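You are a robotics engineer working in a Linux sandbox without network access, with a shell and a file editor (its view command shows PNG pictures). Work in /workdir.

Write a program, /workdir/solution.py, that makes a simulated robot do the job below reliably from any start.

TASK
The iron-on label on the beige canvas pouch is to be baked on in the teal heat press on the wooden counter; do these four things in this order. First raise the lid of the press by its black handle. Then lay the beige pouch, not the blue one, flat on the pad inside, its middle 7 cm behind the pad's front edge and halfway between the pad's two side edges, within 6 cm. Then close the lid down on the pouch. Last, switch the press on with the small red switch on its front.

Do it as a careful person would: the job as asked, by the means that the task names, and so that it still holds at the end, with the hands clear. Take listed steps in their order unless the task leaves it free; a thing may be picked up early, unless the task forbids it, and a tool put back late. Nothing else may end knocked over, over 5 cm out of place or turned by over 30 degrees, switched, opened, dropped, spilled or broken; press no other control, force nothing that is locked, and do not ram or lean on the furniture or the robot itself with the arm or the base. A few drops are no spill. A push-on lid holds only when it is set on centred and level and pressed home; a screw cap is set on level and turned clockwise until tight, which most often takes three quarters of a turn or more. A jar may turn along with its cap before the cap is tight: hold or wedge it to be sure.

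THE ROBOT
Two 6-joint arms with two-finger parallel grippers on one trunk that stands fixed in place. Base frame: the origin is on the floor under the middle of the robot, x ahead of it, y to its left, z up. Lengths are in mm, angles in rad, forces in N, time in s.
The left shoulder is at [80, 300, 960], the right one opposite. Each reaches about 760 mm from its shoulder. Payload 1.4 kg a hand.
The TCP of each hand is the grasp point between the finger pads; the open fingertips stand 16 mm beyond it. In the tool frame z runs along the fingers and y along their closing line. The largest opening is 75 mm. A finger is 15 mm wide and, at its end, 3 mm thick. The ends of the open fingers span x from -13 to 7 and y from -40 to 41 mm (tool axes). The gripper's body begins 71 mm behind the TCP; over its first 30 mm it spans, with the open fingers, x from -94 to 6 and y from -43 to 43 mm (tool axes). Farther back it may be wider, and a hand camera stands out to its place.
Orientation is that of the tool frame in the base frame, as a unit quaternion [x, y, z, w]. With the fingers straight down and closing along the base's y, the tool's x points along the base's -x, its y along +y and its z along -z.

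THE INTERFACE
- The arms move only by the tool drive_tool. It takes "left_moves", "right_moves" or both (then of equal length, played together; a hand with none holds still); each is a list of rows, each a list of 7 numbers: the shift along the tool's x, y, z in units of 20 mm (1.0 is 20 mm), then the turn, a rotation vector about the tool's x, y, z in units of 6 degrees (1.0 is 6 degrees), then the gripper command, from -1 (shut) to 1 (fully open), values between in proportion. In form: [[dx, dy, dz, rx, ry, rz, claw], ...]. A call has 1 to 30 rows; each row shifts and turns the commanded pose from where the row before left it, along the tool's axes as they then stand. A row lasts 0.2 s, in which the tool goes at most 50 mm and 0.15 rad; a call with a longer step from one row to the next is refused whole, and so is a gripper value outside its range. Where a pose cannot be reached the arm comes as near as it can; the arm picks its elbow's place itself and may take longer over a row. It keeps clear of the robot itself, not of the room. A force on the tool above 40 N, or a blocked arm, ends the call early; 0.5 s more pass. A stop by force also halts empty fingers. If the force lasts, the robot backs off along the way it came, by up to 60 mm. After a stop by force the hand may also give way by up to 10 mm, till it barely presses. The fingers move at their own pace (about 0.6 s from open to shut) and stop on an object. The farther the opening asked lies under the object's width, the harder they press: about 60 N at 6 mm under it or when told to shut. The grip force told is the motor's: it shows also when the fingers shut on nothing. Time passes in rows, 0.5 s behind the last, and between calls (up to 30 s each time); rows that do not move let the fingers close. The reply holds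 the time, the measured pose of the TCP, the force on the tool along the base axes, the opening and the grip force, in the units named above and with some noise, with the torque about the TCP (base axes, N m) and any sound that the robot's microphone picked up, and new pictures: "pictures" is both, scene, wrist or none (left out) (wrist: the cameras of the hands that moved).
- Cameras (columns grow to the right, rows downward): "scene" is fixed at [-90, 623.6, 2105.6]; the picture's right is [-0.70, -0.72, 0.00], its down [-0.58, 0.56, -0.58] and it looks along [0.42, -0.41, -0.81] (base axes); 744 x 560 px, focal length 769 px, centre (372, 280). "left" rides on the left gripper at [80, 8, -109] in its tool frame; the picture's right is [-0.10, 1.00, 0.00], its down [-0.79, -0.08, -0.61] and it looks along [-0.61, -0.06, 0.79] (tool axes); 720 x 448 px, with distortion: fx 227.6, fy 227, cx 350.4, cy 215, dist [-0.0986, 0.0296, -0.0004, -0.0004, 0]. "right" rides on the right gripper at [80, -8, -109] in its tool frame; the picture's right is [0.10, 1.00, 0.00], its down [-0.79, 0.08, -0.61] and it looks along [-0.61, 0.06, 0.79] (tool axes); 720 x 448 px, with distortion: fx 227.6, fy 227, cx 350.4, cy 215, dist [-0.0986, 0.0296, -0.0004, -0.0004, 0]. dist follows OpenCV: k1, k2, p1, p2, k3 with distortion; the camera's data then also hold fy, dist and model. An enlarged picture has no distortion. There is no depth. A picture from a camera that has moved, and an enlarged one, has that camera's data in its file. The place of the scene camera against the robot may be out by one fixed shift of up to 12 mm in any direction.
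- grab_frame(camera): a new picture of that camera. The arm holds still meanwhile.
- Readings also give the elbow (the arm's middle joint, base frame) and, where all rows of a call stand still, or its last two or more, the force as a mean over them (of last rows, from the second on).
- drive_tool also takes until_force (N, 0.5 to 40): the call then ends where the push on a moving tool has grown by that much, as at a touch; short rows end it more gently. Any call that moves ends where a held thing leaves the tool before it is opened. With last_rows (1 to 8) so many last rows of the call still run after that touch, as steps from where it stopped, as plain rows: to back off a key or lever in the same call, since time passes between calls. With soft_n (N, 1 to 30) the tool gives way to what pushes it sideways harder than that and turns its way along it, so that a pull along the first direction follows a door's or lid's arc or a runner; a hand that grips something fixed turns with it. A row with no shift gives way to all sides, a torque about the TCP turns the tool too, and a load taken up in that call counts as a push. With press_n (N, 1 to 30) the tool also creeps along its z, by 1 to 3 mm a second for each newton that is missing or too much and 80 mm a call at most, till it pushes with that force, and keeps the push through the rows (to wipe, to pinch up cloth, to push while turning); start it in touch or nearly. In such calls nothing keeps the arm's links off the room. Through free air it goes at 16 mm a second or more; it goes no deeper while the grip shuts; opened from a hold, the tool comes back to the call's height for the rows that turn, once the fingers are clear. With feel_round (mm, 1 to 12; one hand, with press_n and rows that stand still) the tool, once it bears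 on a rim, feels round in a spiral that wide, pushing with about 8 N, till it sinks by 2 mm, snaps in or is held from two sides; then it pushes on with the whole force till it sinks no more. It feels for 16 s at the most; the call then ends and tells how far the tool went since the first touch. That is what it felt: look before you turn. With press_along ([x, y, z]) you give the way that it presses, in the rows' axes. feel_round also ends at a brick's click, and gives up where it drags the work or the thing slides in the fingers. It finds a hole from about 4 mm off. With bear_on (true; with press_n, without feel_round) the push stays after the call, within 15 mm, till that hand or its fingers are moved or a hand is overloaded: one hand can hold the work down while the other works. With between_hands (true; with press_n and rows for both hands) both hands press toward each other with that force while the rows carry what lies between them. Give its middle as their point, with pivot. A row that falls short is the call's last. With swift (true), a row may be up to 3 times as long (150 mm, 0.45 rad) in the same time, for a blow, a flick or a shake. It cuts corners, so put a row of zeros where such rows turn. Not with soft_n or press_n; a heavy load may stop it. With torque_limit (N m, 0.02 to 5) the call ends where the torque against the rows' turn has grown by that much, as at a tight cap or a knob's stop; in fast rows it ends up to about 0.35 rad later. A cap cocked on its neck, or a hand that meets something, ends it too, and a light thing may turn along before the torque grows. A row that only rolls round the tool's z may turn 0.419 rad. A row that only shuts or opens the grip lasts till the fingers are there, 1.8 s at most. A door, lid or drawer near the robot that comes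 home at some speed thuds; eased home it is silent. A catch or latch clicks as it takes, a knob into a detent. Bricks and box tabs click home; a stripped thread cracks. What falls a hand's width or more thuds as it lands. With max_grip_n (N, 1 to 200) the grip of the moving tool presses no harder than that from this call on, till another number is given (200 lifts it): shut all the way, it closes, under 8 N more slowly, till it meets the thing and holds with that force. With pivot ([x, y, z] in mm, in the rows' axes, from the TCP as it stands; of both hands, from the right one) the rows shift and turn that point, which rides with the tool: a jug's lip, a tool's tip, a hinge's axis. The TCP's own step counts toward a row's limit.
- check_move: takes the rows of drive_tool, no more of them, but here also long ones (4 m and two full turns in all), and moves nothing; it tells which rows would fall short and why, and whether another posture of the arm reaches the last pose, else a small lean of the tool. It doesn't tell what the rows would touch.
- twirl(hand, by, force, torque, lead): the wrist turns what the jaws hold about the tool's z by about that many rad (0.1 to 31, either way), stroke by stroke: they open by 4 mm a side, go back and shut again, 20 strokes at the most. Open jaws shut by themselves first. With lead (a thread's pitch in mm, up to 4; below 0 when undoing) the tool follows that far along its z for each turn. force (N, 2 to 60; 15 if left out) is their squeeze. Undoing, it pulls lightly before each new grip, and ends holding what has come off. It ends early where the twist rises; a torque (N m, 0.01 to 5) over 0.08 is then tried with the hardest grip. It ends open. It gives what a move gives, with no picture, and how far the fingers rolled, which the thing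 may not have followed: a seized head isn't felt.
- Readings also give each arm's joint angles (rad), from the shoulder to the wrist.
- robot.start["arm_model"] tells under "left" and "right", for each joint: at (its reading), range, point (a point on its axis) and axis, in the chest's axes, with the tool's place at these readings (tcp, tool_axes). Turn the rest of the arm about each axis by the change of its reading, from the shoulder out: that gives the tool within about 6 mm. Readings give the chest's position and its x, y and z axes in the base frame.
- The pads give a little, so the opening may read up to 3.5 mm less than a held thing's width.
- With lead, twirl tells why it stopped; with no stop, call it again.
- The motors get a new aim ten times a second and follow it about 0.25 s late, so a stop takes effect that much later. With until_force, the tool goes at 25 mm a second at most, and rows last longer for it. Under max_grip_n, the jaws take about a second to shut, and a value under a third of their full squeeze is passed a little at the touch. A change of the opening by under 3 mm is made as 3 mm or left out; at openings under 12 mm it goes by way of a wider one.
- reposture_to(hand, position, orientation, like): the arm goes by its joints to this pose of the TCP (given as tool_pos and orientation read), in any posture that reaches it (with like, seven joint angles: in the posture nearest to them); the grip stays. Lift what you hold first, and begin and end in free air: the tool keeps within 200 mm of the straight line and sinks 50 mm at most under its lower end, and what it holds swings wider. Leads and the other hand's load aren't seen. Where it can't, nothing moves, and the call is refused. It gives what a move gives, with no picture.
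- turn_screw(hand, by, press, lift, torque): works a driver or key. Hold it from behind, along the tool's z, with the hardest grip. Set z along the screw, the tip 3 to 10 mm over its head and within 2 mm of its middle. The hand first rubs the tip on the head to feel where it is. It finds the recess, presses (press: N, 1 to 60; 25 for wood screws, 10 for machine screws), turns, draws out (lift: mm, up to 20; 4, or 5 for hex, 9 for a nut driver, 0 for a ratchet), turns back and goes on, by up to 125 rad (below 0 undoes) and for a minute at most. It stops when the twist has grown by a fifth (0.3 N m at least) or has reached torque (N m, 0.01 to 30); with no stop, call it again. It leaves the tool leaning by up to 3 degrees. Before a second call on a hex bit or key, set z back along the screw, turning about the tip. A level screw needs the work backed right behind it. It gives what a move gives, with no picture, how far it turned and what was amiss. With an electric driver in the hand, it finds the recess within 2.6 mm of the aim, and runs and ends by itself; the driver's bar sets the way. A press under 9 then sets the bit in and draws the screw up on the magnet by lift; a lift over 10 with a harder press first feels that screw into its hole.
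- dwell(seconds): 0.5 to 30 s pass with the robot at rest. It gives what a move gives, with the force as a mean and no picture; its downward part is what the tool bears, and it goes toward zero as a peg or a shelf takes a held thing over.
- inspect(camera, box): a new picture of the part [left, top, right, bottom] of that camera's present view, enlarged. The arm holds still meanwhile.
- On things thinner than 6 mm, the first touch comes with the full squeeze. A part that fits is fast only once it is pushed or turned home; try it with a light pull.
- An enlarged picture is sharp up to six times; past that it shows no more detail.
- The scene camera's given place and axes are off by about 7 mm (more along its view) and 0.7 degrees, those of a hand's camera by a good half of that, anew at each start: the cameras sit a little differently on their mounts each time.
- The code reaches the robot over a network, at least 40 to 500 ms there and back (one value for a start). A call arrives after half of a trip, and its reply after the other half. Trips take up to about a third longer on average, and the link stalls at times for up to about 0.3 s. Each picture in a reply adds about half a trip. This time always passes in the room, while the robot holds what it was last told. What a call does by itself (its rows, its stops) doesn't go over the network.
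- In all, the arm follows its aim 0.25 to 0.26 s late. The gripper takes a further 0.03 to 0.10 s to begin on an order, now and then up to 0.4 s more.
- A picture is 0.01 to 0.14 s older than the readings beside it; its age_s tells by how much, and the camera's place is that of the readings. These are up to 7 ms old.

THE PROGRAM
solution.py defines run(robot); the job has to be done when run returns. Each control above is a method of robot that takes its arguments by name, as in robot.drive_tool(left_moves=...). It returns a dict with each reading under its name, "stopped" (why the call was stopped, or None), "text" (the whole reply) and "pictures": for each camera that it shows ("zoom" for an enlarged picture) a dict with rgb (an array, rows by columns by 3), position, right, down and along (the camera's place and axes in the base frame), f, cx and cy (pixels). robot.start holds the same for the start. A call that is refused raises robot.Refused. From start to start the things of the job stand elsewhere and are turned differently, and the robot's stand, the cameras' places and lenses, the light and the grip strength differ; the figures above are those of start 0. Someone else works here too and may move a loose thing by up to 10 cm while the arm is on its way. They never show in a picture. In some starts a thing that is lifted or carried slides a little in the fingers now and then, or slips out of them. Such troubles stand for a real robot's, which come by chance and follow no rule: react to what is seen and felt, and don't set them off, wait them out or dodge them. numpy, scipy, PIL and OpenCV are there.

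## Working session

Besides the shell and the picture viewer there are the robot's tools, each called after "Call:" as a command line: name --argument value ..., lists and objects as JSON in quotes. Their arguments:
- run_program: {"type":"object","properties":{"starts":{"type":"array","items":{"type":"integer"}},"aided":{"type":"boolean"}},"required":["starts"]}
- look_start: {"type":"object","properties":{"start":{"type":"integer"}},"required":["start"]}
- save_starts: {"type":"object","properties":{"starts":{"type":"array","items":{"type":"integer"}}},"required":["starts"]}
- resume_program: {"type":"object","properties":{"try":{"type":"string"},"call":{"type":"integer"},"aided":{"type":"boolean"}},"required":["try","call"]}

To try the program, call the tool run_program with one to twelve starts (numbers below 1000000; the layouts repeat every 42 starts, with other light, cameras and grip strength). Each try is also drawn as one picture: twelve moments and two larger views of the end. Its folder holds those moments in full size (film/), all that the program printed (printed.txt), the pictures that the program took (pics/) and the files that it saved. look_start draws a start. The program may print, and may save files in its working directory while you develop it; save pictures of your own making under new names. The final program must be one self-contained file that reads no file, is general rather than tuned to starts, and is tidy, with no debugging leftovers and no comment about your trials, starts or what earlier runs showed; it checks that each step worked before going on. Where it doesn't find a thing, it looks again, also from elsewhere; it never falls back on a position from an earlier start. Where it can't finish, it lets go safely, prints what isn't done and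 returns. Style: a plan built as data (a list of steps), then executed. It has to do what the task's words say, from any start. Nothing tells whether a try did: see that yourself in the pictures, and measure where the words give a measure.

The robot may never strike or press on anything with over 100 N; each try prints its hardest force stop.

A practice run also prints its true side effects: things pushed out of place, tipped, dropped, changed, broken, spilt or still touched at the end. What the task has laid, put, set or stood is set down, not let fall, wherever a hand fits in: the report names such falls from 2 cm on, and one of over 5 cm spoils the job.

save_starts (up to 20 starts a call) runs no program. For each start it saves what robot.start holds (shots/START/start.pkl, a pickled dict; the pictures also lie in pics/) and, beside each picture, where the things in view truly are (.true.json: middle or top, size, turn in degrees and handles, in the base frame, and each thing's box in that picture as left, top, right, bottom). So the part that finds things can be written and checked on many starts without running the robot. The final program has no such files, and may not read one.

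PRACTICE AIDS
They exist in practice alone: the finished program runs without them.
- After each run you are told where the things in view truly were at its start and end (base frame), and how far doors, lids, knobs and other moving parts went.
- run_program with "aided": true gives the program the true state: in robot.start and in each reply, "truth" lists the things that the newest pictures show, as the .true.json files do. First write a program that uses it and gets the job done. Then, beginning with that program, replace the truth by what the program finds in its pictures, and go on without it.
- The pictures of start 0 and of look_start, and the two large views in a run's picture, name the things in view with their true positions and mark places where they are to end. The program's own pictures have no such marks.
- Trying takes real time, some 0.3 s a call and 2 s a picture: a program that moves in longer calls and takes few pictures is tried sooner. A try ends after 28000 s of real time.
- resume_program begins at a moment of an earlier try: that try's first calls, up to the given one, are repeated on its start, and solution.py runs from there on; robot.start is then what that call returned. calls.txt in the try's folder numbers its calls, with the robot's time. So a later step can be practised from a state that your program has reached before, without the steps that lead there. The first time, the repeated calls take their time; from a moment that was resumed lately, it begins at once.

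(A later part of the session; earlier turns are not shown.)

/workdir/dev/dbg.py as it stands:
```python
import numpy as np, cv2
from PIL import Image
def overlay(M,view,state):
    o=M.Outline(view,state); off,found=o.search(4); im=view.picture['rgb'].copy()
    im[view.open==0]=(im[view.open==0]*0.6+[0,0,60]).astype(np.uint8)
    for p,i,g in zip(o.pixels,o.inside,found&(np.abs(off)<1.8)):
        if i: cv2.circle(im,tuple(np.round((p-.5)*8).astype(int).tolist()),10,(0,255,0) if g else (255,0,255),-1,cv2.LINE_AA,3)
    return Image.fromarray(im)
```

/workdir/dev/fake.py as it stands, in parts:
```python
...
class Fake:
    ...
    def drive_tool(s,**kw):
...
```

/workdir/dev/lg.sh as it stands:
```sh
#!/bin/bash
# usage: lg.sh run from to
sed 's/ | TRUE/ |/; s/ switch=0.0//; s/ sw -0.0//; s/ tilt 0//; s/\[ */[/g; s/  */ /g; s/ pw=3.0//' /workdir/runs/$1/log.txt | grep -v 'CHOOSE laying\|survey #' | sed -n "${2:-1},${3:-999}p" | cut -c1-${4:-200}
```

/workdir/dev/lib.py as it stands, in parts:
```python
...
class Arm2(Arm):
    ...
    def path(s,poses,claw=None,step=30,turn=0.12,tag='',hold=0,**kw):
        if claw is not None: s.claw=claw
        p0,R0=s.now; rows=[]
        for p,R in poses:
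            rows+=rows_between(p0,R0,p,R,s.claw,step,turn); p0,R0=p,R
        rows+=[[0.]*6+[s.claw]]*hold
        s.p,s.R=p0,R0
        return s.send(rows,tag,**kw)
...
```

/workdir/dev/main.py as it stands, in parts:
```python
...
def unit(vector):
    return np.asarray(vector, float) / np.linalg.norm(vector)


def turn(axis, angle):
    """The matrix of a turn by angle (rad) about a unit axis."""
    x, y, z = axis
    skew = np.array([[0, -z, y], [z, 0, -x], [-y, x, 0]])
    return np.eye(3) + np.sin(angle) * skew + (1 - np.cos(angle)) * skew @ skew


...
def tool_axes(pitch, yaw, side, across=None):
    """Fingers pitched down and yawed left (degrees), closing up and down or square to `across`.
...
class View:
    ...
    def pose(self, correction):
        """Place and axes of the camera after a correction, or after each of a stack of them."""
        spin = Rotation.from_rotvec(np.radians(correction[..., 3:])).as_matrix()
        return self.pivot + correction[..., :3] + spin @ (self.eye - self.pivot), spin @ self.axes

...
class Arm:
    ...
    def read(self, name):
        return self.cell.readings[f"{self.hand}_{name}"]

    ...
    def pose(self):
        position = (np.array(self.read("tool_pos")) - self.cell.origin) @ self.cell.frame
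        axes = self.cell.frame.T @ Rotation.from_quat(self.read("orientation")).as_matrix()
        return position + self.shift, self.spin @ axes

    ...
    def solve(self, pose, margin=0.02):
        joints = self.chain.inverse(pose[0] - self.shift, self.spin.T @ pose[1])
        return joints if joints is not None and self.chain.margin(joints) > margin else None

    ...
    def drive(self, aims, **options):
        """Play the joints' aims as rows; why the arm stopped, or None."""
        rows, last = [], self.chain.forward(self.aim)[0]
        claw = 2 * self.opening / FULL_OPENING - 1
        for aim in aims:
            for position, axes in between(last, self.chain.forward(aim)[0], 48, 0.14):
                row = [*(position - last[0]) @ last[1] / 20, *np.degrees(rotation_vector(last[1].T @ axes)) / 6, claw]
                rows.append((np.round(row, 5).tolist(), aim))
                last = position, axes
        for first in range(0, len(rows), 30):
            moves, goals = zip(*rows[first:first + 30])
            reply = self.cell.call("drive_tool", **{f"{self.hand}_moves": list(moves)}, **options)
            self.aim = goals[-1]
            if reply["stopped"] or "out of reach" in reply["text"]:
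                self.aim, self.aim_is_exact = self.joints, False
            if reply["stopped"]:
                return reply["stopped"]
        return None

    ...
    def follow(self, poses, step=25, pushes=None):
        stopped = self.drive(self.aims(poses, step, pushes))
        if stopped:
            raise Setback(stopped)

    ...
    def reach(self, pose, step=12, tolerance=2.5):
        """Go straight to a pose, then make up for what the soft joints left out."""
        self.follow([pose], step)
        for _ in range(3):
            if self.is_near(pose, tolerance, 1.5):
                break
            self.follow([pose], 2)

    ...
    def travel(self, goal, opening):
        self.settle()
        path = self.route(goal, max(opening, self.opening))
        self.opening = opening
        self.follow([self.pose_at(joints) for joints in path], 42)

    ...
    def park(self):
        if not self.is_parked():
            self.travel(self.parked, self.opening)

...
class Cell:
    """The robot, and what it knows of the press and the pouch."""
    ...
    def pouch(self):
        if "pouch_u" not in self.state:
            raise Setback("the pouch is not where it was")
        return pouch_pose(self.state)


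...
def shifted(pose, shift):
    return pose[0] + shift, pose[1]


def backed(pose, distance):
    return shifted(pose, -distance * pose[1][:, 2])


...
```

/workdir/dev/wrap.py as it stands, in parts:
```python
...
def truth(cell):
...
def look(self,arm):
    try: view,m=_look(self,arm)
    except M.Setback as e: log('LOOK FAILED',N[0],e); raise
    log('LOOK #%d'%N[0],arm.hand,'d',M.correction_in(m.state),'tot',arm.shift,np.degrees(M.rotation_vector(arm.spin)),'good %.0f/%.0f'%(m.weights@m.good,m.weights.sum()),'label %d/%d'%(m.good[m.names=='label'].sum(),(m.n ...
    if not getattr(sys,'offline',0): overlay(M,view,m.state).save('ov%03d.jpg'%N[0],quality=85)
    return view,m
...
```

```bash
cd /workdir; for s in 6 10 11 12 13 14 15 16 17 18 19 20; do echo "--- $s"; dev/lg.sh 020_start$s 1 999 260 | sed -n '1,/===== lay/p' | grep 'CHOOSE handle\|push\|stopped\|grip/swing' | tail -n +2 | sed 's/(left hand): the arm was blocked.*/BLOCKED/; s/ pouch.*//; s/ err \[[^]]*\] \[[^]]*\]//; s/ base.*//' | head -7 | cut -c1-150; done 2>&1 | head -90; dev/lg.sh 020_start10 78 92 220 | sed 's/ pouch.*//'
```

```text
--- 6
CHOOSE handle 1.89 (left -1 15 20 -40 0)
 #14 l t=30 grip/swing_ p [-24.6 0.2 166.4] w 19.6 F [-2. -1. -0.] lead [-0.2 0.3 -0.4 -0.2 -0.4 -0.1] m 0.38 | lid -0.0
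 #15 ['stopped in row 12 BLOCKED
 #15 l t=34 push/swing_ p [-24.2 -0.3 166.8] w 19.6 F [2. 1. -2.] lead [0. 0. 0. 0. 0. 0.] m 0.36 | lid 0.0
 #16 ['stopped in row 14 BLOCKED
 #16 l t=38 push/swing_ p [-15.2 3.3 241.2] w 20.2 F [-2. -0. -4.] lead [0. 0. 0. 0. 0. 0.] m 0.38 | lid 10.7
 #19 l t=48 push/swing_ p [157.6 12.1 470.8] w 18.8 F [4. -5. 4.] lead [-0.2 1.3 0.5 -1.3 0.4 0.9] m 0.37 | lid 52.8
--- 10
CHOOSE handle 1.78 (left -1 15 0 -20 0)
 #15 l t=34 grip/swing_ p [-25.1 0.1 168. ] w 20.0 F [-6. 1. 2.] lead [0.1 0.2 -0.5 1.4 0.3 0.2] m 0.38 | lid -0.0
 #16 ['stopped in row 12 BLOCKED
 #16 l t=38 push/swing_ p [-23.9 0.3 168.7] w 19.8 F [-3. -2. -0.] lead [0. 0. 0. 0. 0. 0.] m 0.46 | lid -0.0
 #17 ['stopped in row 14 BLOCKED
 #17 l t=42 push/swing_ p [-16.1 1. 215. ] w 20.0 F [-3. -0. 0.] lead [0. 0. 0. 0. 0. 0.] m 0.46 | lid 6.8
 #20 l t=51 push/swing_ p [157.7 6.8 463.9] w 18.9 F [9. -5. 3.] lead [-0.3 1.5 -2.5 1.6 0.9 -0.6] m 0.36 | lid 51.1
--- 11
CHOOSE handle 2.19 (left -1 15 0 -20 25)
 #15 l t=28 grip/swing_ p [-24.3 25.5 166.3] w 19.2 F [-2. -0. -1.] lead [-0. 0.3 -0.1 0.1 0.2 -0.2] m 0.47 | lid 0.0
 #16 l t=31 push/swing_ p [-22.2 26.4 178.6] w 19.2 F [-8. -1. -16.] lead [-0.5 -4.1 -5.7 -13.6 -0.2 3.3] m 0.47 | lid 1.1
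 #17 ['stopped in row 16 BLOCKED
 #17 l t=35 push/swing_ p [-7.6 25.5 239.2] w 19.5 F [-1. 0. 2.] lead [0. 0. 0. 0. 0. 0.] m 0.49 | lid 10.6
 #20 l t=44 push/swing_ p [161.7 30.5 463.1] w 18.0 F [11. -5. 6.] lead [-0.1 1.8 -2.1 1.2 0.9 -0.8] m 0.30 | lid 50.4
--- 12
CHOOSE handle 1.66 (left -1 15 0 -20 0)
 #15 l t=32 grip/swing_ p [-25.5 2.9 168.4] w 20.1 F [-3. -0. -0.] lead [0.1 0.6 -0.4 0.9 -0.1 -0.2] m 0.44 | lid 0.0
 #16 l t=36 push/swing_ p [-24.6 4.2 175.3] w 20.1 F [-13. 0. -15.] lead [-0.8 -3.7 -5.6 -12.5 -0.3 3.5] m 0.44 | lid 0.5
 #17 ['stopped in row 16 BLOCKED
 #17 l t=41 push/swing_ p [-12.4 3.8 235.5] w 20.7 F [0. -2. -1.] lead [0. 0. 0. 0. 0. 0.] m 0.44 | lid 9.9
 #20 l t=50 push/swing_ p [162.5 6.8 461.9] w 19.0 F [-0. -3. -0.] lead [-0.2 1.7 -1.5 0.6 0.6 -1. ] m 0.32 | lid 50.9
--- 13
CHOOSE handle 2.15 (left 1 0 20 -40 0)
 #14 l t=26 grip/swing_ p [-24.1 0.7 165.2] w 18.9 F [-3. -0. 0.] lead [-0.1 0.3 -0.4 -0.1 0. -0.1] m 0.65 | lid 0.0
 #15 ['stopped in row 12 BLOCKED
 #15 l t=30 push/swing_ p [-24.7 -1. 165.3] w 18.9 F [2. 1. -2.] lead [0. 0. 0. 0. 0. 0.] m 0.66 | lid 0.0
 #16 ['stopped in row 14 BLOCKED
 #16 l t=34 push/swing_ p [-10.7 -1.1 245.6] w 19.1 F [-1. 1. -0.] lead [0. 0. 0. 0. 0. 0.] m 0.61 | lid 11.6
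 #19 l t=43 push/swing_ p [161.9 5. 467.8] w 17.7 F [8. -2. 5.] lead [-0. 0.4 1.8 -1.3 -0.3 0.5] m 0.16 | lid 51.7
--- 14
CHOOSE handle 1.67 (left -1 15 0 -20 0)
 #15 l t=27 grip/swing_ p [-25.3 -0.1 168. ] w 19.9 F [-4. 1. 2.] lead [-0.1 0.5 -0.3 0.6 0.2 -0.2] m 0.43 | lid -0.0
 #16 l t=30 push/swing_ p [-23.7 1.3 176.5] w 19.9 F [-6. -0. -16.] lead [-0.8 -3.5 -5.7 -11.8 -0.6 3.4] m 0.43 | lid 0.5
 #17 ['stopped in row 16 BLOCKED
 #17 l t=35 push/swing_ p [-11.8 0.8 235.1] w 20.3 F [-4. 0. 1.] lead [0. 0. 0. 0. 0. 0.] m 0.45 | lid 9.9
 #20 l t=43 push/swing_ p [161.4 3.4 464. ] w 18.8 F [15. -6. 7.] lead [0.1 1.7 -1. 1.8 0.8 -0.9] m 0.38 | lid 51.4
--- 15
CHOOSE handle 3.37 (left -1 15 0 -20 25)
 #15 l t=31 grip/swing_ p [-24.2 25.2 168.2] w 19.8 F [-3. 0. 2.] lead [-0. 0.4 -0.3 0.5 0.2 -0. ] m 0.49 | lid -0.0
 #16 l t=34 push/swing_ p [-22.4 26.4 180.8] w 19.8 F [-3. -3. -16.] lead [-0.8 -3.8 -5.6 -13.9 0.4 2.6] m 0.45 | lid 1.2
 #17 ['stopped in row 16 BLOCKED
 #17 l t=39 push/swing_ p [-8.4 24.6 238. ] w 19.8 F [-4. 0. 0.] lead [0. 0. 0. 0. 0. 0.] m 0.49 | lid 10.2
 #20 l t=48 push/swing_ p [159.9 26.7 458.9] w 18.5 F [4. -3. 2.] lead [0. 3.8 -5. 5.3 1.5 -0.6] m 0.25 | lid 49.6
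--- 16
CHOOSE handle 1.76 (left -1 15 0 -20 0)
 #15 l t=33 grip/swing_ p [-24.1 1.2 168. ] w 19.5 F [-2. -0. 0.] lead [-0.1 0.2 -0.3 1. 0.1 -0.1] m 0.42 | lid -0.0
 #16 l t=36 push/swing_ p [-22.4 2.6 176.8] w 19.5 F [-15. 0. -17.] lead [-0.8 -3.6 -6. -14. -0.7 3.6] m 0.46 | lid 0.5
 #17 ['stopped in row 16 BLOCKED
 #17 l t=41 push/swing_ p [-9.1 1.9 236.8] w 19.8 F [-3. 0. -0.] lead [0. 0. 0. 0. 0. 0.] m 0.47 | lid 10.1
 #20 l t=51 push/swing_ p [160.2 5.5 463. ] w 18.2 F [-0. -2. -1.] lead [0.3 1.7 -2.2 1.8 0.5 -1. ] m 0.34 | lid 50.7
--- 17
CHOOSE handle 2.15 (left -1 15 0 -20 0)
 #16 l t=27 grip/swing_ p [-25.2 0.8 168.8] w 19.6 F [-0. 0. -0.] lead [-0.2 -0.4 -0.3 -0.5 -0.2 -0. ] m 0.44 | lid 0.1
 #17 l t=30 push/swing_ p [-23.5 2.4 176.7] w 19.6 F [-16. 1. -16.] lead [-0.3 -3.5 -6.4 -13.8 -0.5 4.3] m 0.43 | lid 0.5
 #18 ['stopped in row 16 BLOCKED
 #18 l t=35 push/swing_ p [-9.4 2.3 240.3] w 19.2 F [-4. 0. 0.] lead [0. 0. 0. 0. 0. 0.] m 0.45 | lid 10.6
 #21 l t=44 push/swing_ p [162.2 6.5 466.1] w 18.1 F [-1. -2. -1.] lead [-0. 1.5 -1.3 0.5 0.5 -0.9] m 0.38 | lid 51.6
--- 18
CHOOSE handle 1.77 (left 1 -15 20 -40 0)
 #14 l t=26 grip/swing_ p [-23.7 -0.7 166.9] w 19.6 F [-1. 0. 1.] lead [-0.3 0.2 -0.1 -0.1 -0.3 0.1] m 0.70 | lid -0.0
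 #15 ['stopped in row 12 BLOCKED
 #15 l t=29 push/swing_ p [-18.9 -0.3 209.4] w 19.7 F [1. 0. -2.] lead [0. 0. 0. 0. 0. 0.] m 0.66 | lid 6.0
 #18 l t=38 push/swing_ p [165.4 2.9 467.4] w 18.0 F [-12. 1. -5.] lead [-0.1 0.8 0.5 -1.2 -0.2 0.5] m 0.26 | lid 51.8
--- 19
CHOOSE handle 1.69 (left -1 15 0 -20 0)
 #15 l t=34 grip/swing_ p [-25. 0.9 164.6] w 19.9 F [-2. 0. 1.] lead [-0. 0.2 -0.3 -0.3 -0.1 -0.1] m 0.44 | lid -0.0
 #16 l t=37 push/swing_ p [-22.6 1.8 172.5] w 19.9 F [-14. 2. -14.] lead [-0.5 -3.9 -5.2 -12. -0.6 3.8] m 0.42 | lid 0.4
 #17 ['stopped in row 16 BLOCKED
 #17 l t=42 push/swing_ p [-13.9 1.9 226.7] w 20.4 F [-4. 0. 1.] lead [0. 0. 0. 0. 0. 0.] m 0.42 | lid 9.1
 #20 l t=52 push/swing_ p [161.5 8.5 461.9] w 19.2 F [8. -4. 4.] lead [0.3 1.4 -0.9 0.3 1.2 -0.3] m 0.40 | lid 52.0
--- 20
CHOOSE handle 2.49 (left -1 15 0 -20 25)
 #15 l t=28 grip/swing_ p [-24.3 25.3 164.3] w 19.0 F [-1. 0. 0.] lead [-0.1 0.1 -0.3 -0.6 -0. -0. ] m 0.37 | lid 0.0
 #16 ['stopped in row 12 BLOCKED
 #16 l t=31 push/swing_ p [-22.6 25.1 163.9] w 19.0 F [1. -0. -1.] lead [0. 0. 0. 0. 0. 0.] m 0.41 | lid -0.0
 #17 ['stopped in row 14 BLOCKED
 #17 l t=35 push/swing_ p [-12.7 25.9 228.4] w 19.0 F [-3. -1. -1.] lead [0. 0. 0. 0. 0. 0.] m 0.43 | lid 9.4
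 #20 l t=44 push/swing_ p [160.6 31.4 466.6] w 18.2 F [-5. -2. -2.] lead [-0.1 1.5 -1. 0.4 0.1 0.3] m 0.37 | lid 52.2
 #79 l t=179 foll/lead_t p [42.5 -2.9 346.2] err [-0.8 -3.6 -1.1] [0.4 -0.8 -0.8] w 19.4 F [4. -1. 2.] lead [0.3 -0.2 0.9 2.5 0.4 0.2] m 0.51 | lid 27.5
 #80 l t=182 foll/lead_t p [-10.4 -4.6 218.4] err [0.9 -1.7 -4.2] [0.2 -0.7 0.2] w 19.6 F [1. -0. 6.] lead [-0. 0.8 1.2 3.4 -0.4 -0.3] m 0.46 | lid 7.4
 #81 ['heard: click']
 #81 l t=186 foll/lead_t p [-17.3 -5.6 169. ] err [1.3 -1. -0.2] [0.2 -1.4 0.3] w 19.4 F [2. 2. 4.] lead [0. 0.8 1.4 4.1 -0.5 0. ] m 0.44 | lid 0.2
 #82 l t=191 push/swing_ p [-18.3 -6.8 164.9] err [-1. -1.2 -4.1] [0.1 -2.2 -0.1] w 19.4 F [10. -0. 10.] lead [0.1 2.8 3.8 11.6 -0.6 -2. ] m 0.46 | lid 0.1
 #83 l t=192 push/swing_ p [-17.5 -5.4 169.7] err [0.8 1.4 4.8] [-0.2 -1.7 0.6] w 19.4 F [1. 2. 2.] lead [0.1 0.9 0.9 2.2 -0.4 -0.1] m 0.47 | lid 0.2
 #83 l t=192 let_/swing_ p [-17.5 -5.4 169.7] err [0. 0. 0.] [0. 0. 0.] w 19.4 F [1. 2. 2.] lead [0.1 0.9 0.9 2.2 -0.4 -0.1] m 0.47 | lid 0.2
 #84 ["left hand out of reach, approached as far as the arm can: row 1 (row 1: the arm can't take that pose from this posture; short by 0.0 mm and 0.07 rad)"]
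 #84 l t=194 grip/let_go p [-17.4 -4.6 170.8] err [0. 0. 0.] [0. 0. 0.] w 56.3 F [-2. -0. 1.] lead [0. 0. 0. 0. 0. 0.] m 0.47 | lid 0.2
 #85 l t=196 let_/swing_ p [-95.1 -6. 160.6] err [-3.8 -1.3 -23.2] [0. 0.2 0. ] w 56.3 F [4. -1. -1.] lead [-0.4 -5.6 -2.6 8.1 -0.3 0.1] m 0.32 | lid 0.1
LOOK #87 left d [-1.8 6.5 -2.1 0.5 -0.4 0.6] tot [-2.1 13.4 -7. ] [0.9 2.5 -0.4] good 125/179 label 0/0 lid=-0.1 | lid 0.1
===== switch the press on
CHOOSE shovel 3.02 (right -1 0 26) base 0.44 margin 0.74 cpu 0.1
 SETTLE #88 left dt 3.8 moved [0.2 -0.1 -0.7] [0.2 0.2 -0.2] dj [0. 0. 0. 0.2 -0.1 0. ] fk-read [0.3 0.2 0.2] [0. -0. -0.]
 #90 l t=209 foll/travel p [-290.6 388.7 231.6] err [-0.4 -1.3 2.2] [0.2 -0.5 0.1] w 56.3 F [2. -1. -3.] lead [-0.1 -0.2 -0.6 0.5 -0.1 -0.4] m 0.92 | lid 0.1
```

```bash
cd /workdir; grep -c "out of reach" runs/0{17,18,19,20}*/log.txt | grep -v ':0'; dev/lg.sh 020_start6 1 999 220 | grep -B6 -A3 'out of reach' | sed 's/ pouch.*//'; grep -n '^ *8[1-5]\b' runs/020_start10/calls.txt | cut -c1-600
```

```text
runs/020_start10/log.txt:1
runs/020_start6/log.txt:1
 #111 l t=240 foll/lead_t p [-9.8 -7.3 223.4] err [0.5 -2.3 -1.4] [-0.8 -0.9 -0.2] w 19.9 F [1. -0. 4.] lead [-0.1 1.2 1.3 3.2 0.6 0.8] m 0.50 | lid 8.3
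 #112 ['heard: click']
 #112 l t=245 foll/lead_t p [-17.7 -8.6 167.7] err [0.8 -1.3 -4.6] [-0.6 -0.2 -0.1] w 19.9 F [1. 1. 6.] lead [0.1 0.9 1.4 2.6 0.3 0.8] m 0.52 | lid 0.2
 #113 l t=249 push/swing_ p [-18.6 -9.5 163.7] err [-0.9 -0.9 -4. ] [-1.5 -2.2 -0.1] w 19.9 F [2. 0. 12.] lead [-0.2 2.7 3.5 10.3 -0.3 3.6] m 0.53 | lid 0.1
 #114 l t=251 push/swing_ p [-18.3 -9.1 167.9] err [0.3 0.4 4.2] [0.3 -1.2 0.2] w 19.9 F [1. 1. 5.] lead [0.1 1.2 1. 1.4 -0.5 1.6] m 0.52 | lid 0.2
 #114 l t=251 let_/swing_ p [-18.3 -9.1 167.9] err [0. 0. 0.] [0. 0. 0.] w 19.9 F [1. 1. 5.] lead [0.1 1.2 1. 1.4 -0.5 1.6] m 0.52 | lid 0.2
 #115 ["left hand out of reach, approached as far as the arm can: row 1 (row 1: the arm can't take that pose from this posture; short by 0.0 mm and 0.07 rad)"]
 #115 l t=252 grip/let_go p [-18.6 -8.4 169.2] err [0. 0. 0.] [0. 0. 0.] w 55.7 F [-0. 0. 0.] lead [0. 0. 0. 0. 0. 0.] m 0.51 | lid 0.2
 #116 l t=254 let_/swing_ p [-91.6 8.2 159.2] err [-1.7 -2.5 -23. ] [0.1 0.1 -0.2] w 55.7 F [5. -1. -2.] lead [-0.3 -6.1 -2.8 8.9 -0. 0.4] m 0.27 | lid 0.1
LOOK #118 left d [-5.8 5.3 -2.3 1. -1.1 0.6] tot [33.4 13. -16.9] [0.4 4. -0.5] good 134/171 label 13/14 lid=-0.2 pu=65.8 pv=0.6 pyaw=99.3 pw=78.0 | lid 0.1
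81:81 186.4 s drive_tool
82:82 190.6 s drive_tool
83:83 192.1 s drive_tool
84:84 194.1 s drive_tool
85:85 196.2 s drive_tool
```

```bash
cd /workdir; cat > solution.py <<'E'
import numpy as np
def show(tag,r):
    print(tag,r.get('left_tool_pos'),r.get('left_orientation'),r.get('left_joint angles'),r.get('left_contact_force'),r.get('left_width'))
    print('   ',[l for l in r['text'].split('\n') if not l.startswith(('left_','right_','time_s','chest')) and l.strip()])
def run(robot):
    show('start',robot.start)
    print(robot.check_move(left_moves=[[0,0,0,0,0,0,-1]])['text'])
    print(robot.check_move(left_moves=[[0,0,0,0,0,0,0.49]])['text'])
    show('zero',robot.drive_tool(left_moves=[[0,0,0,0,0,0,-1]]))
    show('open',robot.drive_tool(left_moves=[[0,0,0,0,0,0,0.49333]],max_grip_n=200))
    print(robot.check_move(left_moves=[[0,0,0,0,0,0,0.49]])['text'])
    show('zero',robot.drive_tool(left_moves=[[0,0,0,0,0,0,0.49333]]*3))
    for k in range(4):
        show('back',robot.drive_tool(left_moves=[[0,0,-1,0,0,0,0.49333]]))
E
```

```text
(no output)
```

Call:
resume_program --try "020_start10" --call 83 --aided true

```text
start 10: the program ran to its end; ended at 203 s after 10 calls; force stops 0; side effects: none; picture: runs/021_start10/film.png
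truly, at the start (base frame, mm): heat press lid middle [706.0, 150.0, 957.0], turned to -0.0 degrees (shut 0.0, open 55.0); canvas pouch middle [590.0, -159.0, 853.0], turned -18.0 degrees; heat press power switch middle [539.0, 30.0, 874.0], turned to -0.0 degrees (shut 0.0, open 40.0); tumble dryer start button middle [504.0, 415.0, 760.0], slid to -0.0 (shut 0.0, open 2.0); heat press heat dial middle [540.0, 100.0, 882.0], turned to 0.0 degrees (shut 0.0, open 180.0); tumble dryer power button middle [504.0, 520.0, 760.0], slid to -0.0 (shut 0.0, open 2.0); mug middle [650.0, 470.0, 897.0], turned -90.0 degrees; creased cotton square middle [680.0, -510.0, 865.0], its own corners [[552.0, -385.0, 867.0], [551.0, -633.0, 864.0], [809.0, -632.0, 865.0], [810.0, -385.0, 864.0]], 99% lying open; wool pressing mat middle [680.0, -510.0, 856.0], turned -90.0 degrees; heat press middle [755.0, 150.0, 910.0], turned -90.0 degrees; tumble dryer program dial middle [496.0, 675.0, 776.0], turned to -0.0 degrees (shut 0.0, open 315.0); kettle switch middle [803.0, 483.0, 888.0], turned to 0.0 degrees (shut 0.0, open 14.0)
truly, at the end (base frame, mm): heat press lid middle [706.0, 150.0, 957.0], turned to 0.2 degrees (shut 0.0, open 55.0); canvas pouch middle [637.0, 149.0, 928.0], turned -4.0 degrees; heat press power switch middle [539.0, 30.0, 874.0], turned to -0.0 degrees (shut 0.0, open 40.0); heat press heat dial middle [540.0, 100.0, 882.0], turned to 0.0 degrees (shut 0.0, open 180.0); heat press middle [755.0, 150.0, 910.0], turned -90.0 degrees; mug middle [650.0, 470.0, 897.0], turned -90.0 degrees
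truly, parts that move: heat press lid turns from 0 (shut) to 55 (open) degrees: -0 at the start, -0 to 51.5 on the way, 0.2 at the end; heat press power switch turns from 0 (shut) to 40 (open) degrees: -0 at the start, -0 to -0 on the way, -0 at the end; tumble dryer start button slides from 0 (shut) to 2 (open) mm: -0 at the start, -0 to -0 on the way, -0 at the end; heat press heat dial turns from 0 (shut) to 180 (open) degrees: 0 at the start, 0 to 0 on the way, 0 at the end; tumble dryer power button slides from 0 (shut) to 2 (open) mm: -0 at the start, -0 to -0 on the way, -0 at the end; tumble dryer program dial turns from 0 (shut) to 315 (open) degrees: -0 at the start, -0 to -0 on the way, -0 at the end; kettle switch turns from 0 (shut) to 14 (open) degrees: 0 at the start, 0 to 0 on the way, 0 at the end; pressing bench top left drawer slides from 0 (shut) to 353 (open) mm: 0 at the start, 0 to 0 on the way, 0 at the end
start [515.7, 143.1, 1033.9] [0.517, -0.498, 0.486, -0.498] [0.389, 0.152, 0.0, 2.45, -0.998, 1.99, 1.592] [0.6, 2.2, 1.7] 19.4
    ["left joints allow a turn about the tool's z of: [3.665, -0.349]", 'stops so far: 2']
every row is in reach
every row is in reach
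zero [515.7, 143.2, 1033.8] [0.517, -0.498, 0.486, -0.498] [0.389, 0.154, 0.0, 2.45, -0.998, 1.99, 1.592] [0.5, 1.5, 4.7] 19.4
    ["left joints allow a turn about the tool's z of: [3.665, -0.349]", 'stops so far: 2']
open [515.9, 144.1, 1035.2] [0.517, -0.497, 0.486, -0.5] [0.387, 0.152, 0.0, 2.45, -1.0, 1.991, 1.588] [0.3, -0.1, 0.6] 56.3
    ["left hand out of reach, approached as far as the arm can: row 1 (row 1: the arm can't take that pose from this posture; short by 0.0 mm and 0.07 rad)", "left joints allow a turn about the tool's z of: [3.665, -0.349]", 'stops so far: 2']
every row is in reach
zero [515.9, 144.0, 1035.2] [0.517, -0.497, 0.486, -0.5] [0.387, 0.152, 0.0, 2.45, -1.0, 1.991, 1.588] [-1.1, 1.0, 1.4] 56.3
    ["left joints allow a turn about the tool's z of: [3.665, -0.349]", 'stops so far: 2']
back [494.7, 141.3, 1017.7] [0.516, -0.493, 0.49, -0.501] [0.422, 0.166, 0.0, 2.553, -1.127, 2.026, 1.592] [3.5, 1.2, -0.3] 56.3
    ["left joints allow a turn about the tool's z of: [3.665, -0.349]", 'stops so far: 2']
back [474.4, 140.0, 1008.3] [0.518, -0.501, 0.482, -0.498] [0.457, 0.124, 0.0, 2.628, -1.136, 2.061, 1.593] [3.9, -1.2, -3.1] 56.3
    ["left joints allow a turn about the tool's z of: [3.665, -0.349]", 'stops so far: 2']
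back [455.3, 139.9, 1009.6] [0.518, -0.502, 0.481, -0.498] [0.49, 0.058, 0.0, 2.691, -1.129, 2.094, 1.593] [6.1, -2.0, -2.9] 56.3
    ["left joints allow a turn about the tool's z of: [3.665, -0.349]", 'stops so far: 2']
back [434.8, 138.4, 1010.7] [0.518, -0.502, 0.481, -0.498] [0.536, -0.014, 0.0, 2.756, -1.122, 2.14, 1.595] [3.7, -1.3, -1.9] 56.3
    ["left joints allow a turn about the tool's z of: [3.665, -0.349]", 'stops so far: 2']
```

```bash
cd /workdir; cat > solution.py <<'E'
import numpy as np
def show(tag,r):
    print(tag,r.get('left_tool_pos'),r.get('left_orientation'),r.get('left_joint angles'),r.get('left_contact_force'),r.get('left_width'),[l[:150] for l in r['text'].split('\n') if not l.startswith(('left_','right_','time_s','chest','left joints allow','stops so')) and l.strip()])
def run(robot):
    show('start',robot.start)
    show('tiny',robot.drive_tool(left_moves=[[0,0,-0.01,0,0,0,-1]]))
    show('tiny',robot.drive_tool(left_moves=[[0,0,0.01,0,0,0,-1]]*2))
    show('open',robot.drive_tool(left_moves=[[0,0,-0.01,0,0,0,0.49333]]))
    show('zero',robot.drive_tool(left_moves=[[0,0,0,0,0,0,0.49333]]*3))
    show('tiny',robot.drive_tool(left_moves=[[0,0,0.01,0,0,0,0.49333]]*2))
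    for k in range(3):
        show('back',robot.drive_tool(left_moves=[[0,0,-1,0,0,0,0.49333]]))
E
```

```text
(no output)
```

Call:
resume_program --try "020_start10" --call 83 --aided true

```text
start 10: the program ran to its end; ended at 203 s after 8 calls; force stops 0; side effects: none; picture: runs/022_start10/film.png
truly, at the start (base frame, mm): heat press lid middle [706.0, 150.0, 957.0], turned to -0.0 degrees (shut 0.0, open 55.0); canvas pouch middle [590.0, -159.0, 853.0], turned -18.0 degrees; heat press power switch middle [539.0, 30.0, 874.0], turned to -0.0 degrees (shut 0.0, open 40.0); tumble dryer start button middle [504.0, 415.0, 760.0], slid to -0.0 (shut 0.0, open 2.0); heat press heat dial middle [540.0, 100.0, 882.0], turned to 0.0 degrees (shut 0.0, open 180.0); tumble dryer power button middle [504.0, 520.0, 760.0], slid to -0.0 (shut 0.0, open 2.0); mug middle [650.0, 470.0, 897.0], turned -90.0 degrees; creased cotton square middle [680.0, -510.0, 865.0], its own corners [[552.0, -385.0, 867.0], [551.0, -633.0, 864.0], [809.0, -632.0, 865.0], [810.0, -385.0, 864.0]], 99% lying open; wool pressing mat middle [680.0, -510.0, 856.0], turned -90.0 degrees; heat press middle [755.0, 150.0, 910.0], turned -90.0 degrees; tumble dryer program dial middle [496.0, 675.0, 776.0], turned to -0.0 degrees (shut 0.0, open 315.0); kettle switch middle [803.0, 483.0, 888.0], turned to 0.0 degrees (shut 0.0, open 14.0)
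truly, at the end (base frame, mm): heat press lid middle [706.0, 150.0, 957.0], turned to 0.2 degrees (shut 0.0, open 55.0); canvas pouch middle [637.0, 149.0, 928.0], turned -4.0 degrees; heat press power switch middle [539.0, 30.0, 874.0], turned to -0.0 degrees (shut 0.0, open 40.0); heat press heat dial middle [540.0, 100.0, 882.0], turned to 0.0 degrees (shut 0.0, open 180.0); heat press middle [755.0, 150.0, 910.0], turned -90.0 degrees; mug middle [650.0, 470.0, 897.0], turned -90.0 degrees
truly, parts that move: heat press lid turns from 0 (shut) to 55 (open) degrees: -0 at the start, -0 to 0.2 on the way, 0.2 at the end; heat press power switch turns from 0 (shut) to 40 (open) degrees: -0 at the start, -0 to -0 on the way, -0 at the end; tumble dryer start button slides from 0 (shut) to 2 (open) mm: -0 at the start, -0 to -0 on the way, -0 at the end; heat press heat dial turns from 0 (shut) to 180 (open) degrees: 0 at the start, 0 to 0 on the way, 0 at the end; tumble dryer power button slides from 0 (shut) to 2 (open) mm: -0 at the start, -0 to -0 on the way, -0 at the end; tumble dryer program dial turns from 0 (shut) to 315 (open) degrees: -0 at the start, -0 to -0 on the way, -0 at the end; kettle switch turns from 0 (shut) to 14 (open) degrees: 0 at the start, 0 to 0 on the way, 0 at the end; pressing bench top left drawer slides from 0 (shut) to 353 (open) mm: 0 at the start, 0 to 0 on the way, 0 at the end
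start [515.7, 143.1, 1033.9] [0.517, -0.498, 0.486, -0.498] [0.389, 0.152, 0.0, 2.45, -0.998, 1.99, 1.592] [0.6, 2.2, 1.7] 19.4 []
tiny [515.7, 143.2, 1033.8] [0.517, -0.498, 0.486, -0.498] [0.389, 0.154, 0.0, 2.45, -0.998, 1.99, 1.592] [0.5, 1.5, 4.7] 19.4 []
tiny [515.7, 143.2, 1033.8] [0.517, -0.498, 0.486, -0.498] [0.389, 0.154, 0.0, 2.45, -0.998, 1.99, 1.592] [-0.4, 0.8, 3.5] 19.4 []
open [514.1, 142.7, 1019.8] [0.521, -0.513, 0.472, -0.492] [0.391, 0.164, 0.0, 2.459, -0.976, 1.99, 1.59] [0.5, 1.0, 1.6] 56.3 []
zero [513.9, 142.7, 1019.3] [0.522, -0.513, 0.472, -0.492] [0.391, 0.164, 0.0, 2.459, -0.976, 1.99, 1.59] [1.1, 0.4, 2.4] 56.3 []
tiny [513.9, 142.5, 1019.0] [0.522, -0.513, 0.472, -0.492] [0.391, 0.164, 0.0, 2.459, -0.976, 1.99, 1.59] [0.1, -0.2, 2.6] 56.3 []
back [497.1, 141.6, 1018.5] [0.523, -0.513, 0.472, -0.491] [0.415, 0.113, 0.0, 2.52, -0.983, 2.012, 1.595] [4.9, -1.6, -1.8] 56.3 []
back [475.6, 140.4, 1015.3] [0.523, -0.52, 0.467, -0.488] [0.447, 0.045, 0.0, 2.594, -0.972, 2.04, 1.597] [4.5, -1.0, -1.5] 56.3 []
back [454.9, 139.6, 1018.1] [0.521, -0.52, 0.468, -0.489] [0.483, -0.035, 0.0, 2.658, -0.955, 2.075, 1.599] [3.7, 0.1, -1.5] 56.3 []
```

```bash
cd /workdir; cp dev/wrap.py solution.py; python - <<'E'
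s=open('dev/main.py').read()
s=s.replace('''            self.aim = goals[-1]
            if reply["stopped"] or "out of reach" in reply["text"]:
                self.aim, self.aim_is_exact = self.joints, False
            if reply["stopped"]:
''','''            self.aim = self.joints if reply["stopped"] else goals[-1]
            self.aim_is_exact &= not reply["stopped"] and "out of reach" not in reply["text"]
            if reply["stopped"]:
''')
open('dev/main.py','w').write(s)
E
for s in 13 15 14 6; do echo "--- $s"; dev/lg.sh 020_start$s 1 999 260 | sed -n '/===== lay/,/===== close/p' | grep 'CHOOSE stroke\|carry\|slide_\|CHOOSE pinch ' | sed 's/| lid [-0-9.]*/|/; s/ err \[[^]]*\] \[[^]]*\]//; s/ lead \[[^]]*\]//; s/ base.*//' | awk '!/CHOOSE/ || !s[$2]++ || 1' | uniq -w 12 | cut -c1-130; done
```

```text
--- 13
CHOOSE stroke 1.25 (left 1 0 45)
 #33 l t=69 foll/slide_ p [-36.3 -306.4 41.9] w 0.0 F [2. -1. -4.] m 0.61 | pouch [25. -289. 3.] yaw 28
 #34 l t=71 foll/slide_ p [-107. -305.6 145.7] w 0.0 F [4. -8. 2.] m 0.63 | pouch [25. -289. 3.] yaw 28
CHOOSE stroke 0.48 (left 1 0 45)
 #45 l t=87 foll/slide_ p [-36.3 -305.8 43. ] w 0.0 F [-3. 5. -3.] m 0.60 | pouch [20. -292. 3.] yaw 29
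 #46 l t=89 foll/slide_ p [-107.5 -307.3 142.6] w 0.0 F [3. -5. -0.] m 0.62 | pouch [20. -292. 3.] yaw 29
CHOOSE stroke 0.88 (left 1 0 45)
 #58 l t=107 foll/slide_ p [-36.1 -307.1 42.8] w 0.0 F [-0. 2. -4.] m 0.59 | pouch [14. -294. 3.] yaw 28
 #59 l t=109 foll/slide_ p [-108. -307.6 145.4] w 0.0 F [2. -2. -1.] m 0.62 | pouch [14. -294. 3.] yaw 28
CHOOSE stroke 1.07 (left 1 0 35)
 #69 l t=125 foll/slide_ p [-37.7 -305.7 40.6] w 0.0 F [0. 1. -2.] m 0.83 | pouch [-19. -309. 3.] yaw 28
 #70 l t=126 foll/slide_ p [-118.3 -306.6 124.4] w 0.0 F [3. -4. -1.] m 0.79 | pouch [-19. -309. 3.] yaw 28
CHOOSE pinch 6.38 (right -1 -15 4 15)
 #89 r t=160 grip/carry_ p [-99.8 -290.9 15.2] w 4.1 F [-0. -0. -0.] m 0.25 | pouch [-15. -307. 16.] yaw 28 tilt 5
 #90 r t=163 foll/carry_ p [-39.3 -290.9 123.6] w 4.1 F [-0. -0. -4.] m 0.36 | pouch [42. -304. 123.] yaw 28 tilt 6
 #98 r t=175 let_/carry_ p [5.7 -44.2 78.5] w 4.1 F [3. 5. -2.] m 0.48 | pouch [82. 21. 79.] yaw 75 tilt 1
 #100 r t=179 let_/carry_ p [-73.5 -89.7 73.5] w 34.0 F [4. 5. -2.] m 0.55 | pouch [82. 21. 78.] yaw 75
 #101 r t=180 foll/carry_ p [-70.7 -91.2 167.3] w 34.0 F [1. 3. -2.] m 0.56 | pouch [82. 21. 78.] yaw 75
--- 15
CHOOSE stroke 1.26 (right -1 0 55)
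 #35 r t=83 foll/slide_ p [-36. -353.2 41.8] w 0.0 F [-0. -0. -2.] m 0.69 | pouch [80. -295. 3.] yaw 15
 #36 r t=85 foll/slide_ p [-107.8 -351.5 142.5] w 0.0 F [1. -2. -4.] m 0.77 | pouch [80. -295. 3.] yaw 15
CHOOSE stroke 1.17 (right -1 15 45)
 #51 r t=111 foll/slide_ p [-35.3 -356.1 42.2] w 0.0 F [1. 0. -3.] m 0.45 | pouch [59. -306. 3.] yaw 14
 #52 r t=112 foll/slide_ p [-103.9 -371.7 138.8] w 0.0 F [2. -1. -3.] m 0.46 | pouch [59. -306. 3.] yaw 14
CHOOSE stroke 1.20 (right -1 0 55)
 #66 r t=138 foll/slide_ p [-33.5 -350.7 43.1] w 0.0 F [-1. 0. -2.] m 0.71 | pouch [-18. -341. 3.] yaw 14
 #67 r t=140 foll/slide_ p [-89.1 -352. 156.1] w 0.0 F [5. 1. -1.] m 0.76 | pouch [-18. -341. 3.] yaw 14
CHOOSE pinch 5.02 (right -1 -30 4 30)
 #81 r t=162 grip/carry_ p [-101. -308.9 17.5] w 4.0 F [-0. -0. 1.] m 0.23 | pouch [-16. -339. 24.] yaw 13 tilt 5
 #82 r t=165 foll/carry_ p [-39.1 -313.5 126.1] w 4.0 F [-3. -3. -1.] m 0.34 | pouch [44. -340. 133.] yaw 13 tilt 6
 #92 r t=180 let_/carry_ p [6.4 -31.3 76.2] w 4.0 F [-5. -6. 0.] m 0.43 | pouch [100. 11. 82.] yaw 54
 #94 r t=183 let_/carry_ p [-80.8 -48.3 78.8] w 34.0 F [4. 5. -2.] m 0.44 | pouch [100. 12. 78.] yaw 54
 #95 r t=185 foll/carry_ p [-78.9 -49.6 169.6] w 34.0 F [2. 1. -3.] m 0.45 | pouch [100. 12. 78.] yaw 54
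--- 14
CHOOSE stroke 1.28 (right -1 0 45)
 #38 r t=78 foll/slide_ p [-39.9 -289.2 40.5] w 0.0 F [3. 1. -3.] m 0.96 | pouch [47. -291. 3.] yaw 142
 #39 r t=79 foll/slide_ p [-107.6 -289.3 141.2] w 0.0 F [3. 2. -2.] m 1.03 | pouch [47. -291. 3.] yaw 142
CHOOSE stroke 1.09 (right -1 0 35)
 #50 r t=96 foll/slide_ p [-39.4 -288.3 38.4] w 0.0 F [0. 0. -3.] m 0.96 | pouch [32. -289. 3.] yaw 142
 #51 r t=97 foll/slide_ p [-109.3 -289.3 140.7] w 0.0 F [0. -2. -2.] m 1.03 | pouch [32. -289. 3.] yaw 142
CHOOSE stroke 0.89 (right -1 0 45)
 #64 r t=115 foll/slide_ p [-37.2 -290. 41.2] w 0.0 F [-0. -1. -3.] m 0.99 | pouch [-19. -287. 3.] yaw 142
 #65 r t=117 foll/slide_ p [-94.5 -290.1 154.1] w 0.0 F [0. -1. -2.] m 0.70 | pouch [-19. -287. 3.] yaw 142
CHOOSE pinch 4.66 (right -1 -15 4 15)
 #83 r t=141 grip/carry_ p [-100. -273.3 15. ] w 4.0 F [2. 1. 1.] m 0.35 | pouch [-19. -288. 11.] yaw 142 tilt 4
 #84 r t=144 foll/carry_ p [-38.3 -272.2 121.9] w 4.0 F [-0. 1. -3.] m 0.49 | pouch [42. -285. 114.] yaw 142 tilt 5
 #97 r t=162 let_/carry_ p [3.1 -20.5 74.3] w 4.0 F [-1. -4. 1.] m 0.41 | pouch [87. -3. 78.] yaw 167 tilt 1
 #99 r t=166 let_/carry_ p [-89.2 -32.8 75.7] w 34.0 F [3. 6. -1.] m 0.50 | pouch [87. -3. 78.] yaw 167
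 #100 r t=168 foll/carry_ p [-92.5 -30.3 165.7] w 34.0 F [2. 2. -3.] m 0.50 | pouch [87. -3. 78.] yaw 167
--- 6
CHOOSE stroke 1.28 (right -1 0 45)
 #37 r t=90 foll/slide_ p [-47.4 -277.5 43.3] w 0.0 F [-1. -0. -4.] m 1.00 | pouch [95. -291. 3.] yaw 75
 #38 r t=91 foll/slide_ p [-117. -279.1 140.5] w 0.0 F [-0. -0. -5.] m 1.00 | pouch [95. -291. 3.] yaw 75
CHOOSE stroke 1.18 (right -1 15 45)
 #52 r t=118 foll/slide_ p [-44.9 -281.4 42.9] w 0.0 F [-1. -1. -3.] m 0.73 | pouch [74. -288. 3.] yaw 74
 #53 r t=120 foll/slide_ p [-112.5 -302. 138.6] w 0.0 F [1. -1. -3.] m 0.78 | pouch [74. -288. 3.] yaw 74
CHOOSE stroke 1.21 (right -1 0 55)
 #67 r t=149 foll/slide_ p [-42.2 -278.4 44.8] w 0.0 F [-0. -1. -3.] m 1.02 | pouch [-26. -272. 3.] yaw 75
 #68 r t=151 foll/slide_ p [-100. -280. 153.8] w 0.0 F [-0. -1. -4.] m 0.72 | pouch [-26. -272. 3.] yaw 75
CHOOSE pinch 7.04 (right -1 -15 4 -15)
 #82 r t=176 grip/carry_ p [-100.1 -285.4 14.5] w 4.2 F [1. 2. -3.] m 0.22 | pouch [-25. -272. 7.] yaw 75 tilt 3
 #83 r t=180 foll/carry_ p [-41.1 -285.5 122.3] w 4.2 F [-2. -1. -2.] m 0.48 | pouch [33. -273. 111.] yaw 75 tilt 5
 #93 r t=197 let_/carry_ p [5.2 -42.7 78.2] w 3.9 F [-8. -11. 2.] m 0.48 | pouch [68. 0. 79.] yaw 99
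 #95 r t=200 let_/carry_ p [-90.8 -52.2 82.9] w 33.9 F [2. 6. -2.] m 0.47 | pouch [68. 0. 78.] yaw 99
 #96 r t=202 foll/carry_ p [-91.6 -53.7 175.2] w 33.9 F [-0. -0. -3.] m 0.46 | pouch [68. 0. 78.] yaw 99
```

```bash
cd /workdir; cat > dev/ex_slide.py <<'E'
import sys
sys.path.insert(0,'/workdir/dev')
for m in ('main','wrap'): sys.modules.pop(m,None)
import wrap, numpy as np, itertools
from wrap import M, log, TR
U,V,W=np.eye(3)
def true_pouch(cell):
    wrap.truth(cell)
    for t in cell.readings['truth']:
        if t['name']=='canvas pouch':
            c=(np.array(t['centre'])-TR['O'])@TR['A']
            if abs(c[0]-387)>15: return c
def run(robot, trials):
    cell=M.Cell(robot); arm=cell.arms[1]; cell.arms[0].park()
    out=open('ex.txt','w')
    for pitch,roll,opening,press in trials:
        c=cell.pouch()[0]
        axes=M.tool_axes(pitch,0,-1)@M.turn(W,np.radians(roll))
        low=min([np.array([x,y*(opening/2+3),16.]) for x in (-13,7) for y in (-1,1)],key=lambda p:(axes@p)[2])
        tip=axes@(-3,0,16); tip[2]=(axes@low)[2]
        touch=(c+3*W-tip,axes)
        view=M.shifted(M.backed(touch,80),40*W)
        j=arm.solve(view)
        if j is None or arm.solve(touch) is None: print(pitch,roll,'unreachable',file=out); continue
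        try:
            arm.travel(j,opening); cell.look(arm)
            c=cell.pouch()[0]; touch=(c+3*W-tip,axes)
            arm.reach(M.shifted(touch,12*W))
            d=np.array([-50. if c[0]>45 else 50.,0,0]); end=M.shifted(touch,d)
            p0=true_pouch(cell)
            arm.follow([touch,touch],7,[0*W,-press*W]); a=arm.pose[0]; p1=true_pouch(cell); F1=arm.read('contact_force')
            arm.follow([end],7,[-press*W+press/3*M.unit(d)]); b=arm.pose[0]; p2=true_pouch(cell); F2=arm.read('contact_force')
            arm.follow([end,M.shifted(end,25*W)],7); p3=true_pouch(cell)
            print('pitch',pitch,'roll',roll,'open',opening,'press',press,'u0 %.0f'%p0[0],'dir',d[0],'| h %.1f %.1f'%(a[2]-touch[0][2],b[2]-touch[0][2]),'tool du %.0f'%(b[0]-a[0]),'pouch du %.0f %.0f %.0f'%(p1[0]-p0[0],p2[0]-p1[0],p3[0]-p2[0]),'F',np.round(F1),np.round(F2),file=out,flush=True)
            arm.follow([M.shifted(M.backed(end,80),40*W)]); cell.look(arm)
        except M.Setback as e: print(pitch,roll,e,file=out,flush=True)
E
cat > solution.py <<'E'
import sys
sys.path.insert(0,'/workdir/dev'); sys.modules.pop('ex_slide',None)
import ex_slide
def run(robot):
    T=[(p,r,o,f) for p,r,o,f in [(45,0,0,6),(45,0,0,6),(45,0,0,3),(45,0,0,3),(45,0,0,12),(45,0,0,12),(30,0,0,6),(30,0,0,6),(65,0,0,6),(65,0,0,6),(85,0,0,6),(85,0,0,6),(60,90,0,6),(60,90,0,6),(60,-90,0,6),(60,-90,0,6),(60,90,30,6),(60,90,30,6),(85,90,30,6),(85,90,30,6),(45,90,30,6),(45,90,30,6)]]
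    ex_slide.run(robot,T)
E
```

```text
(no output)
```

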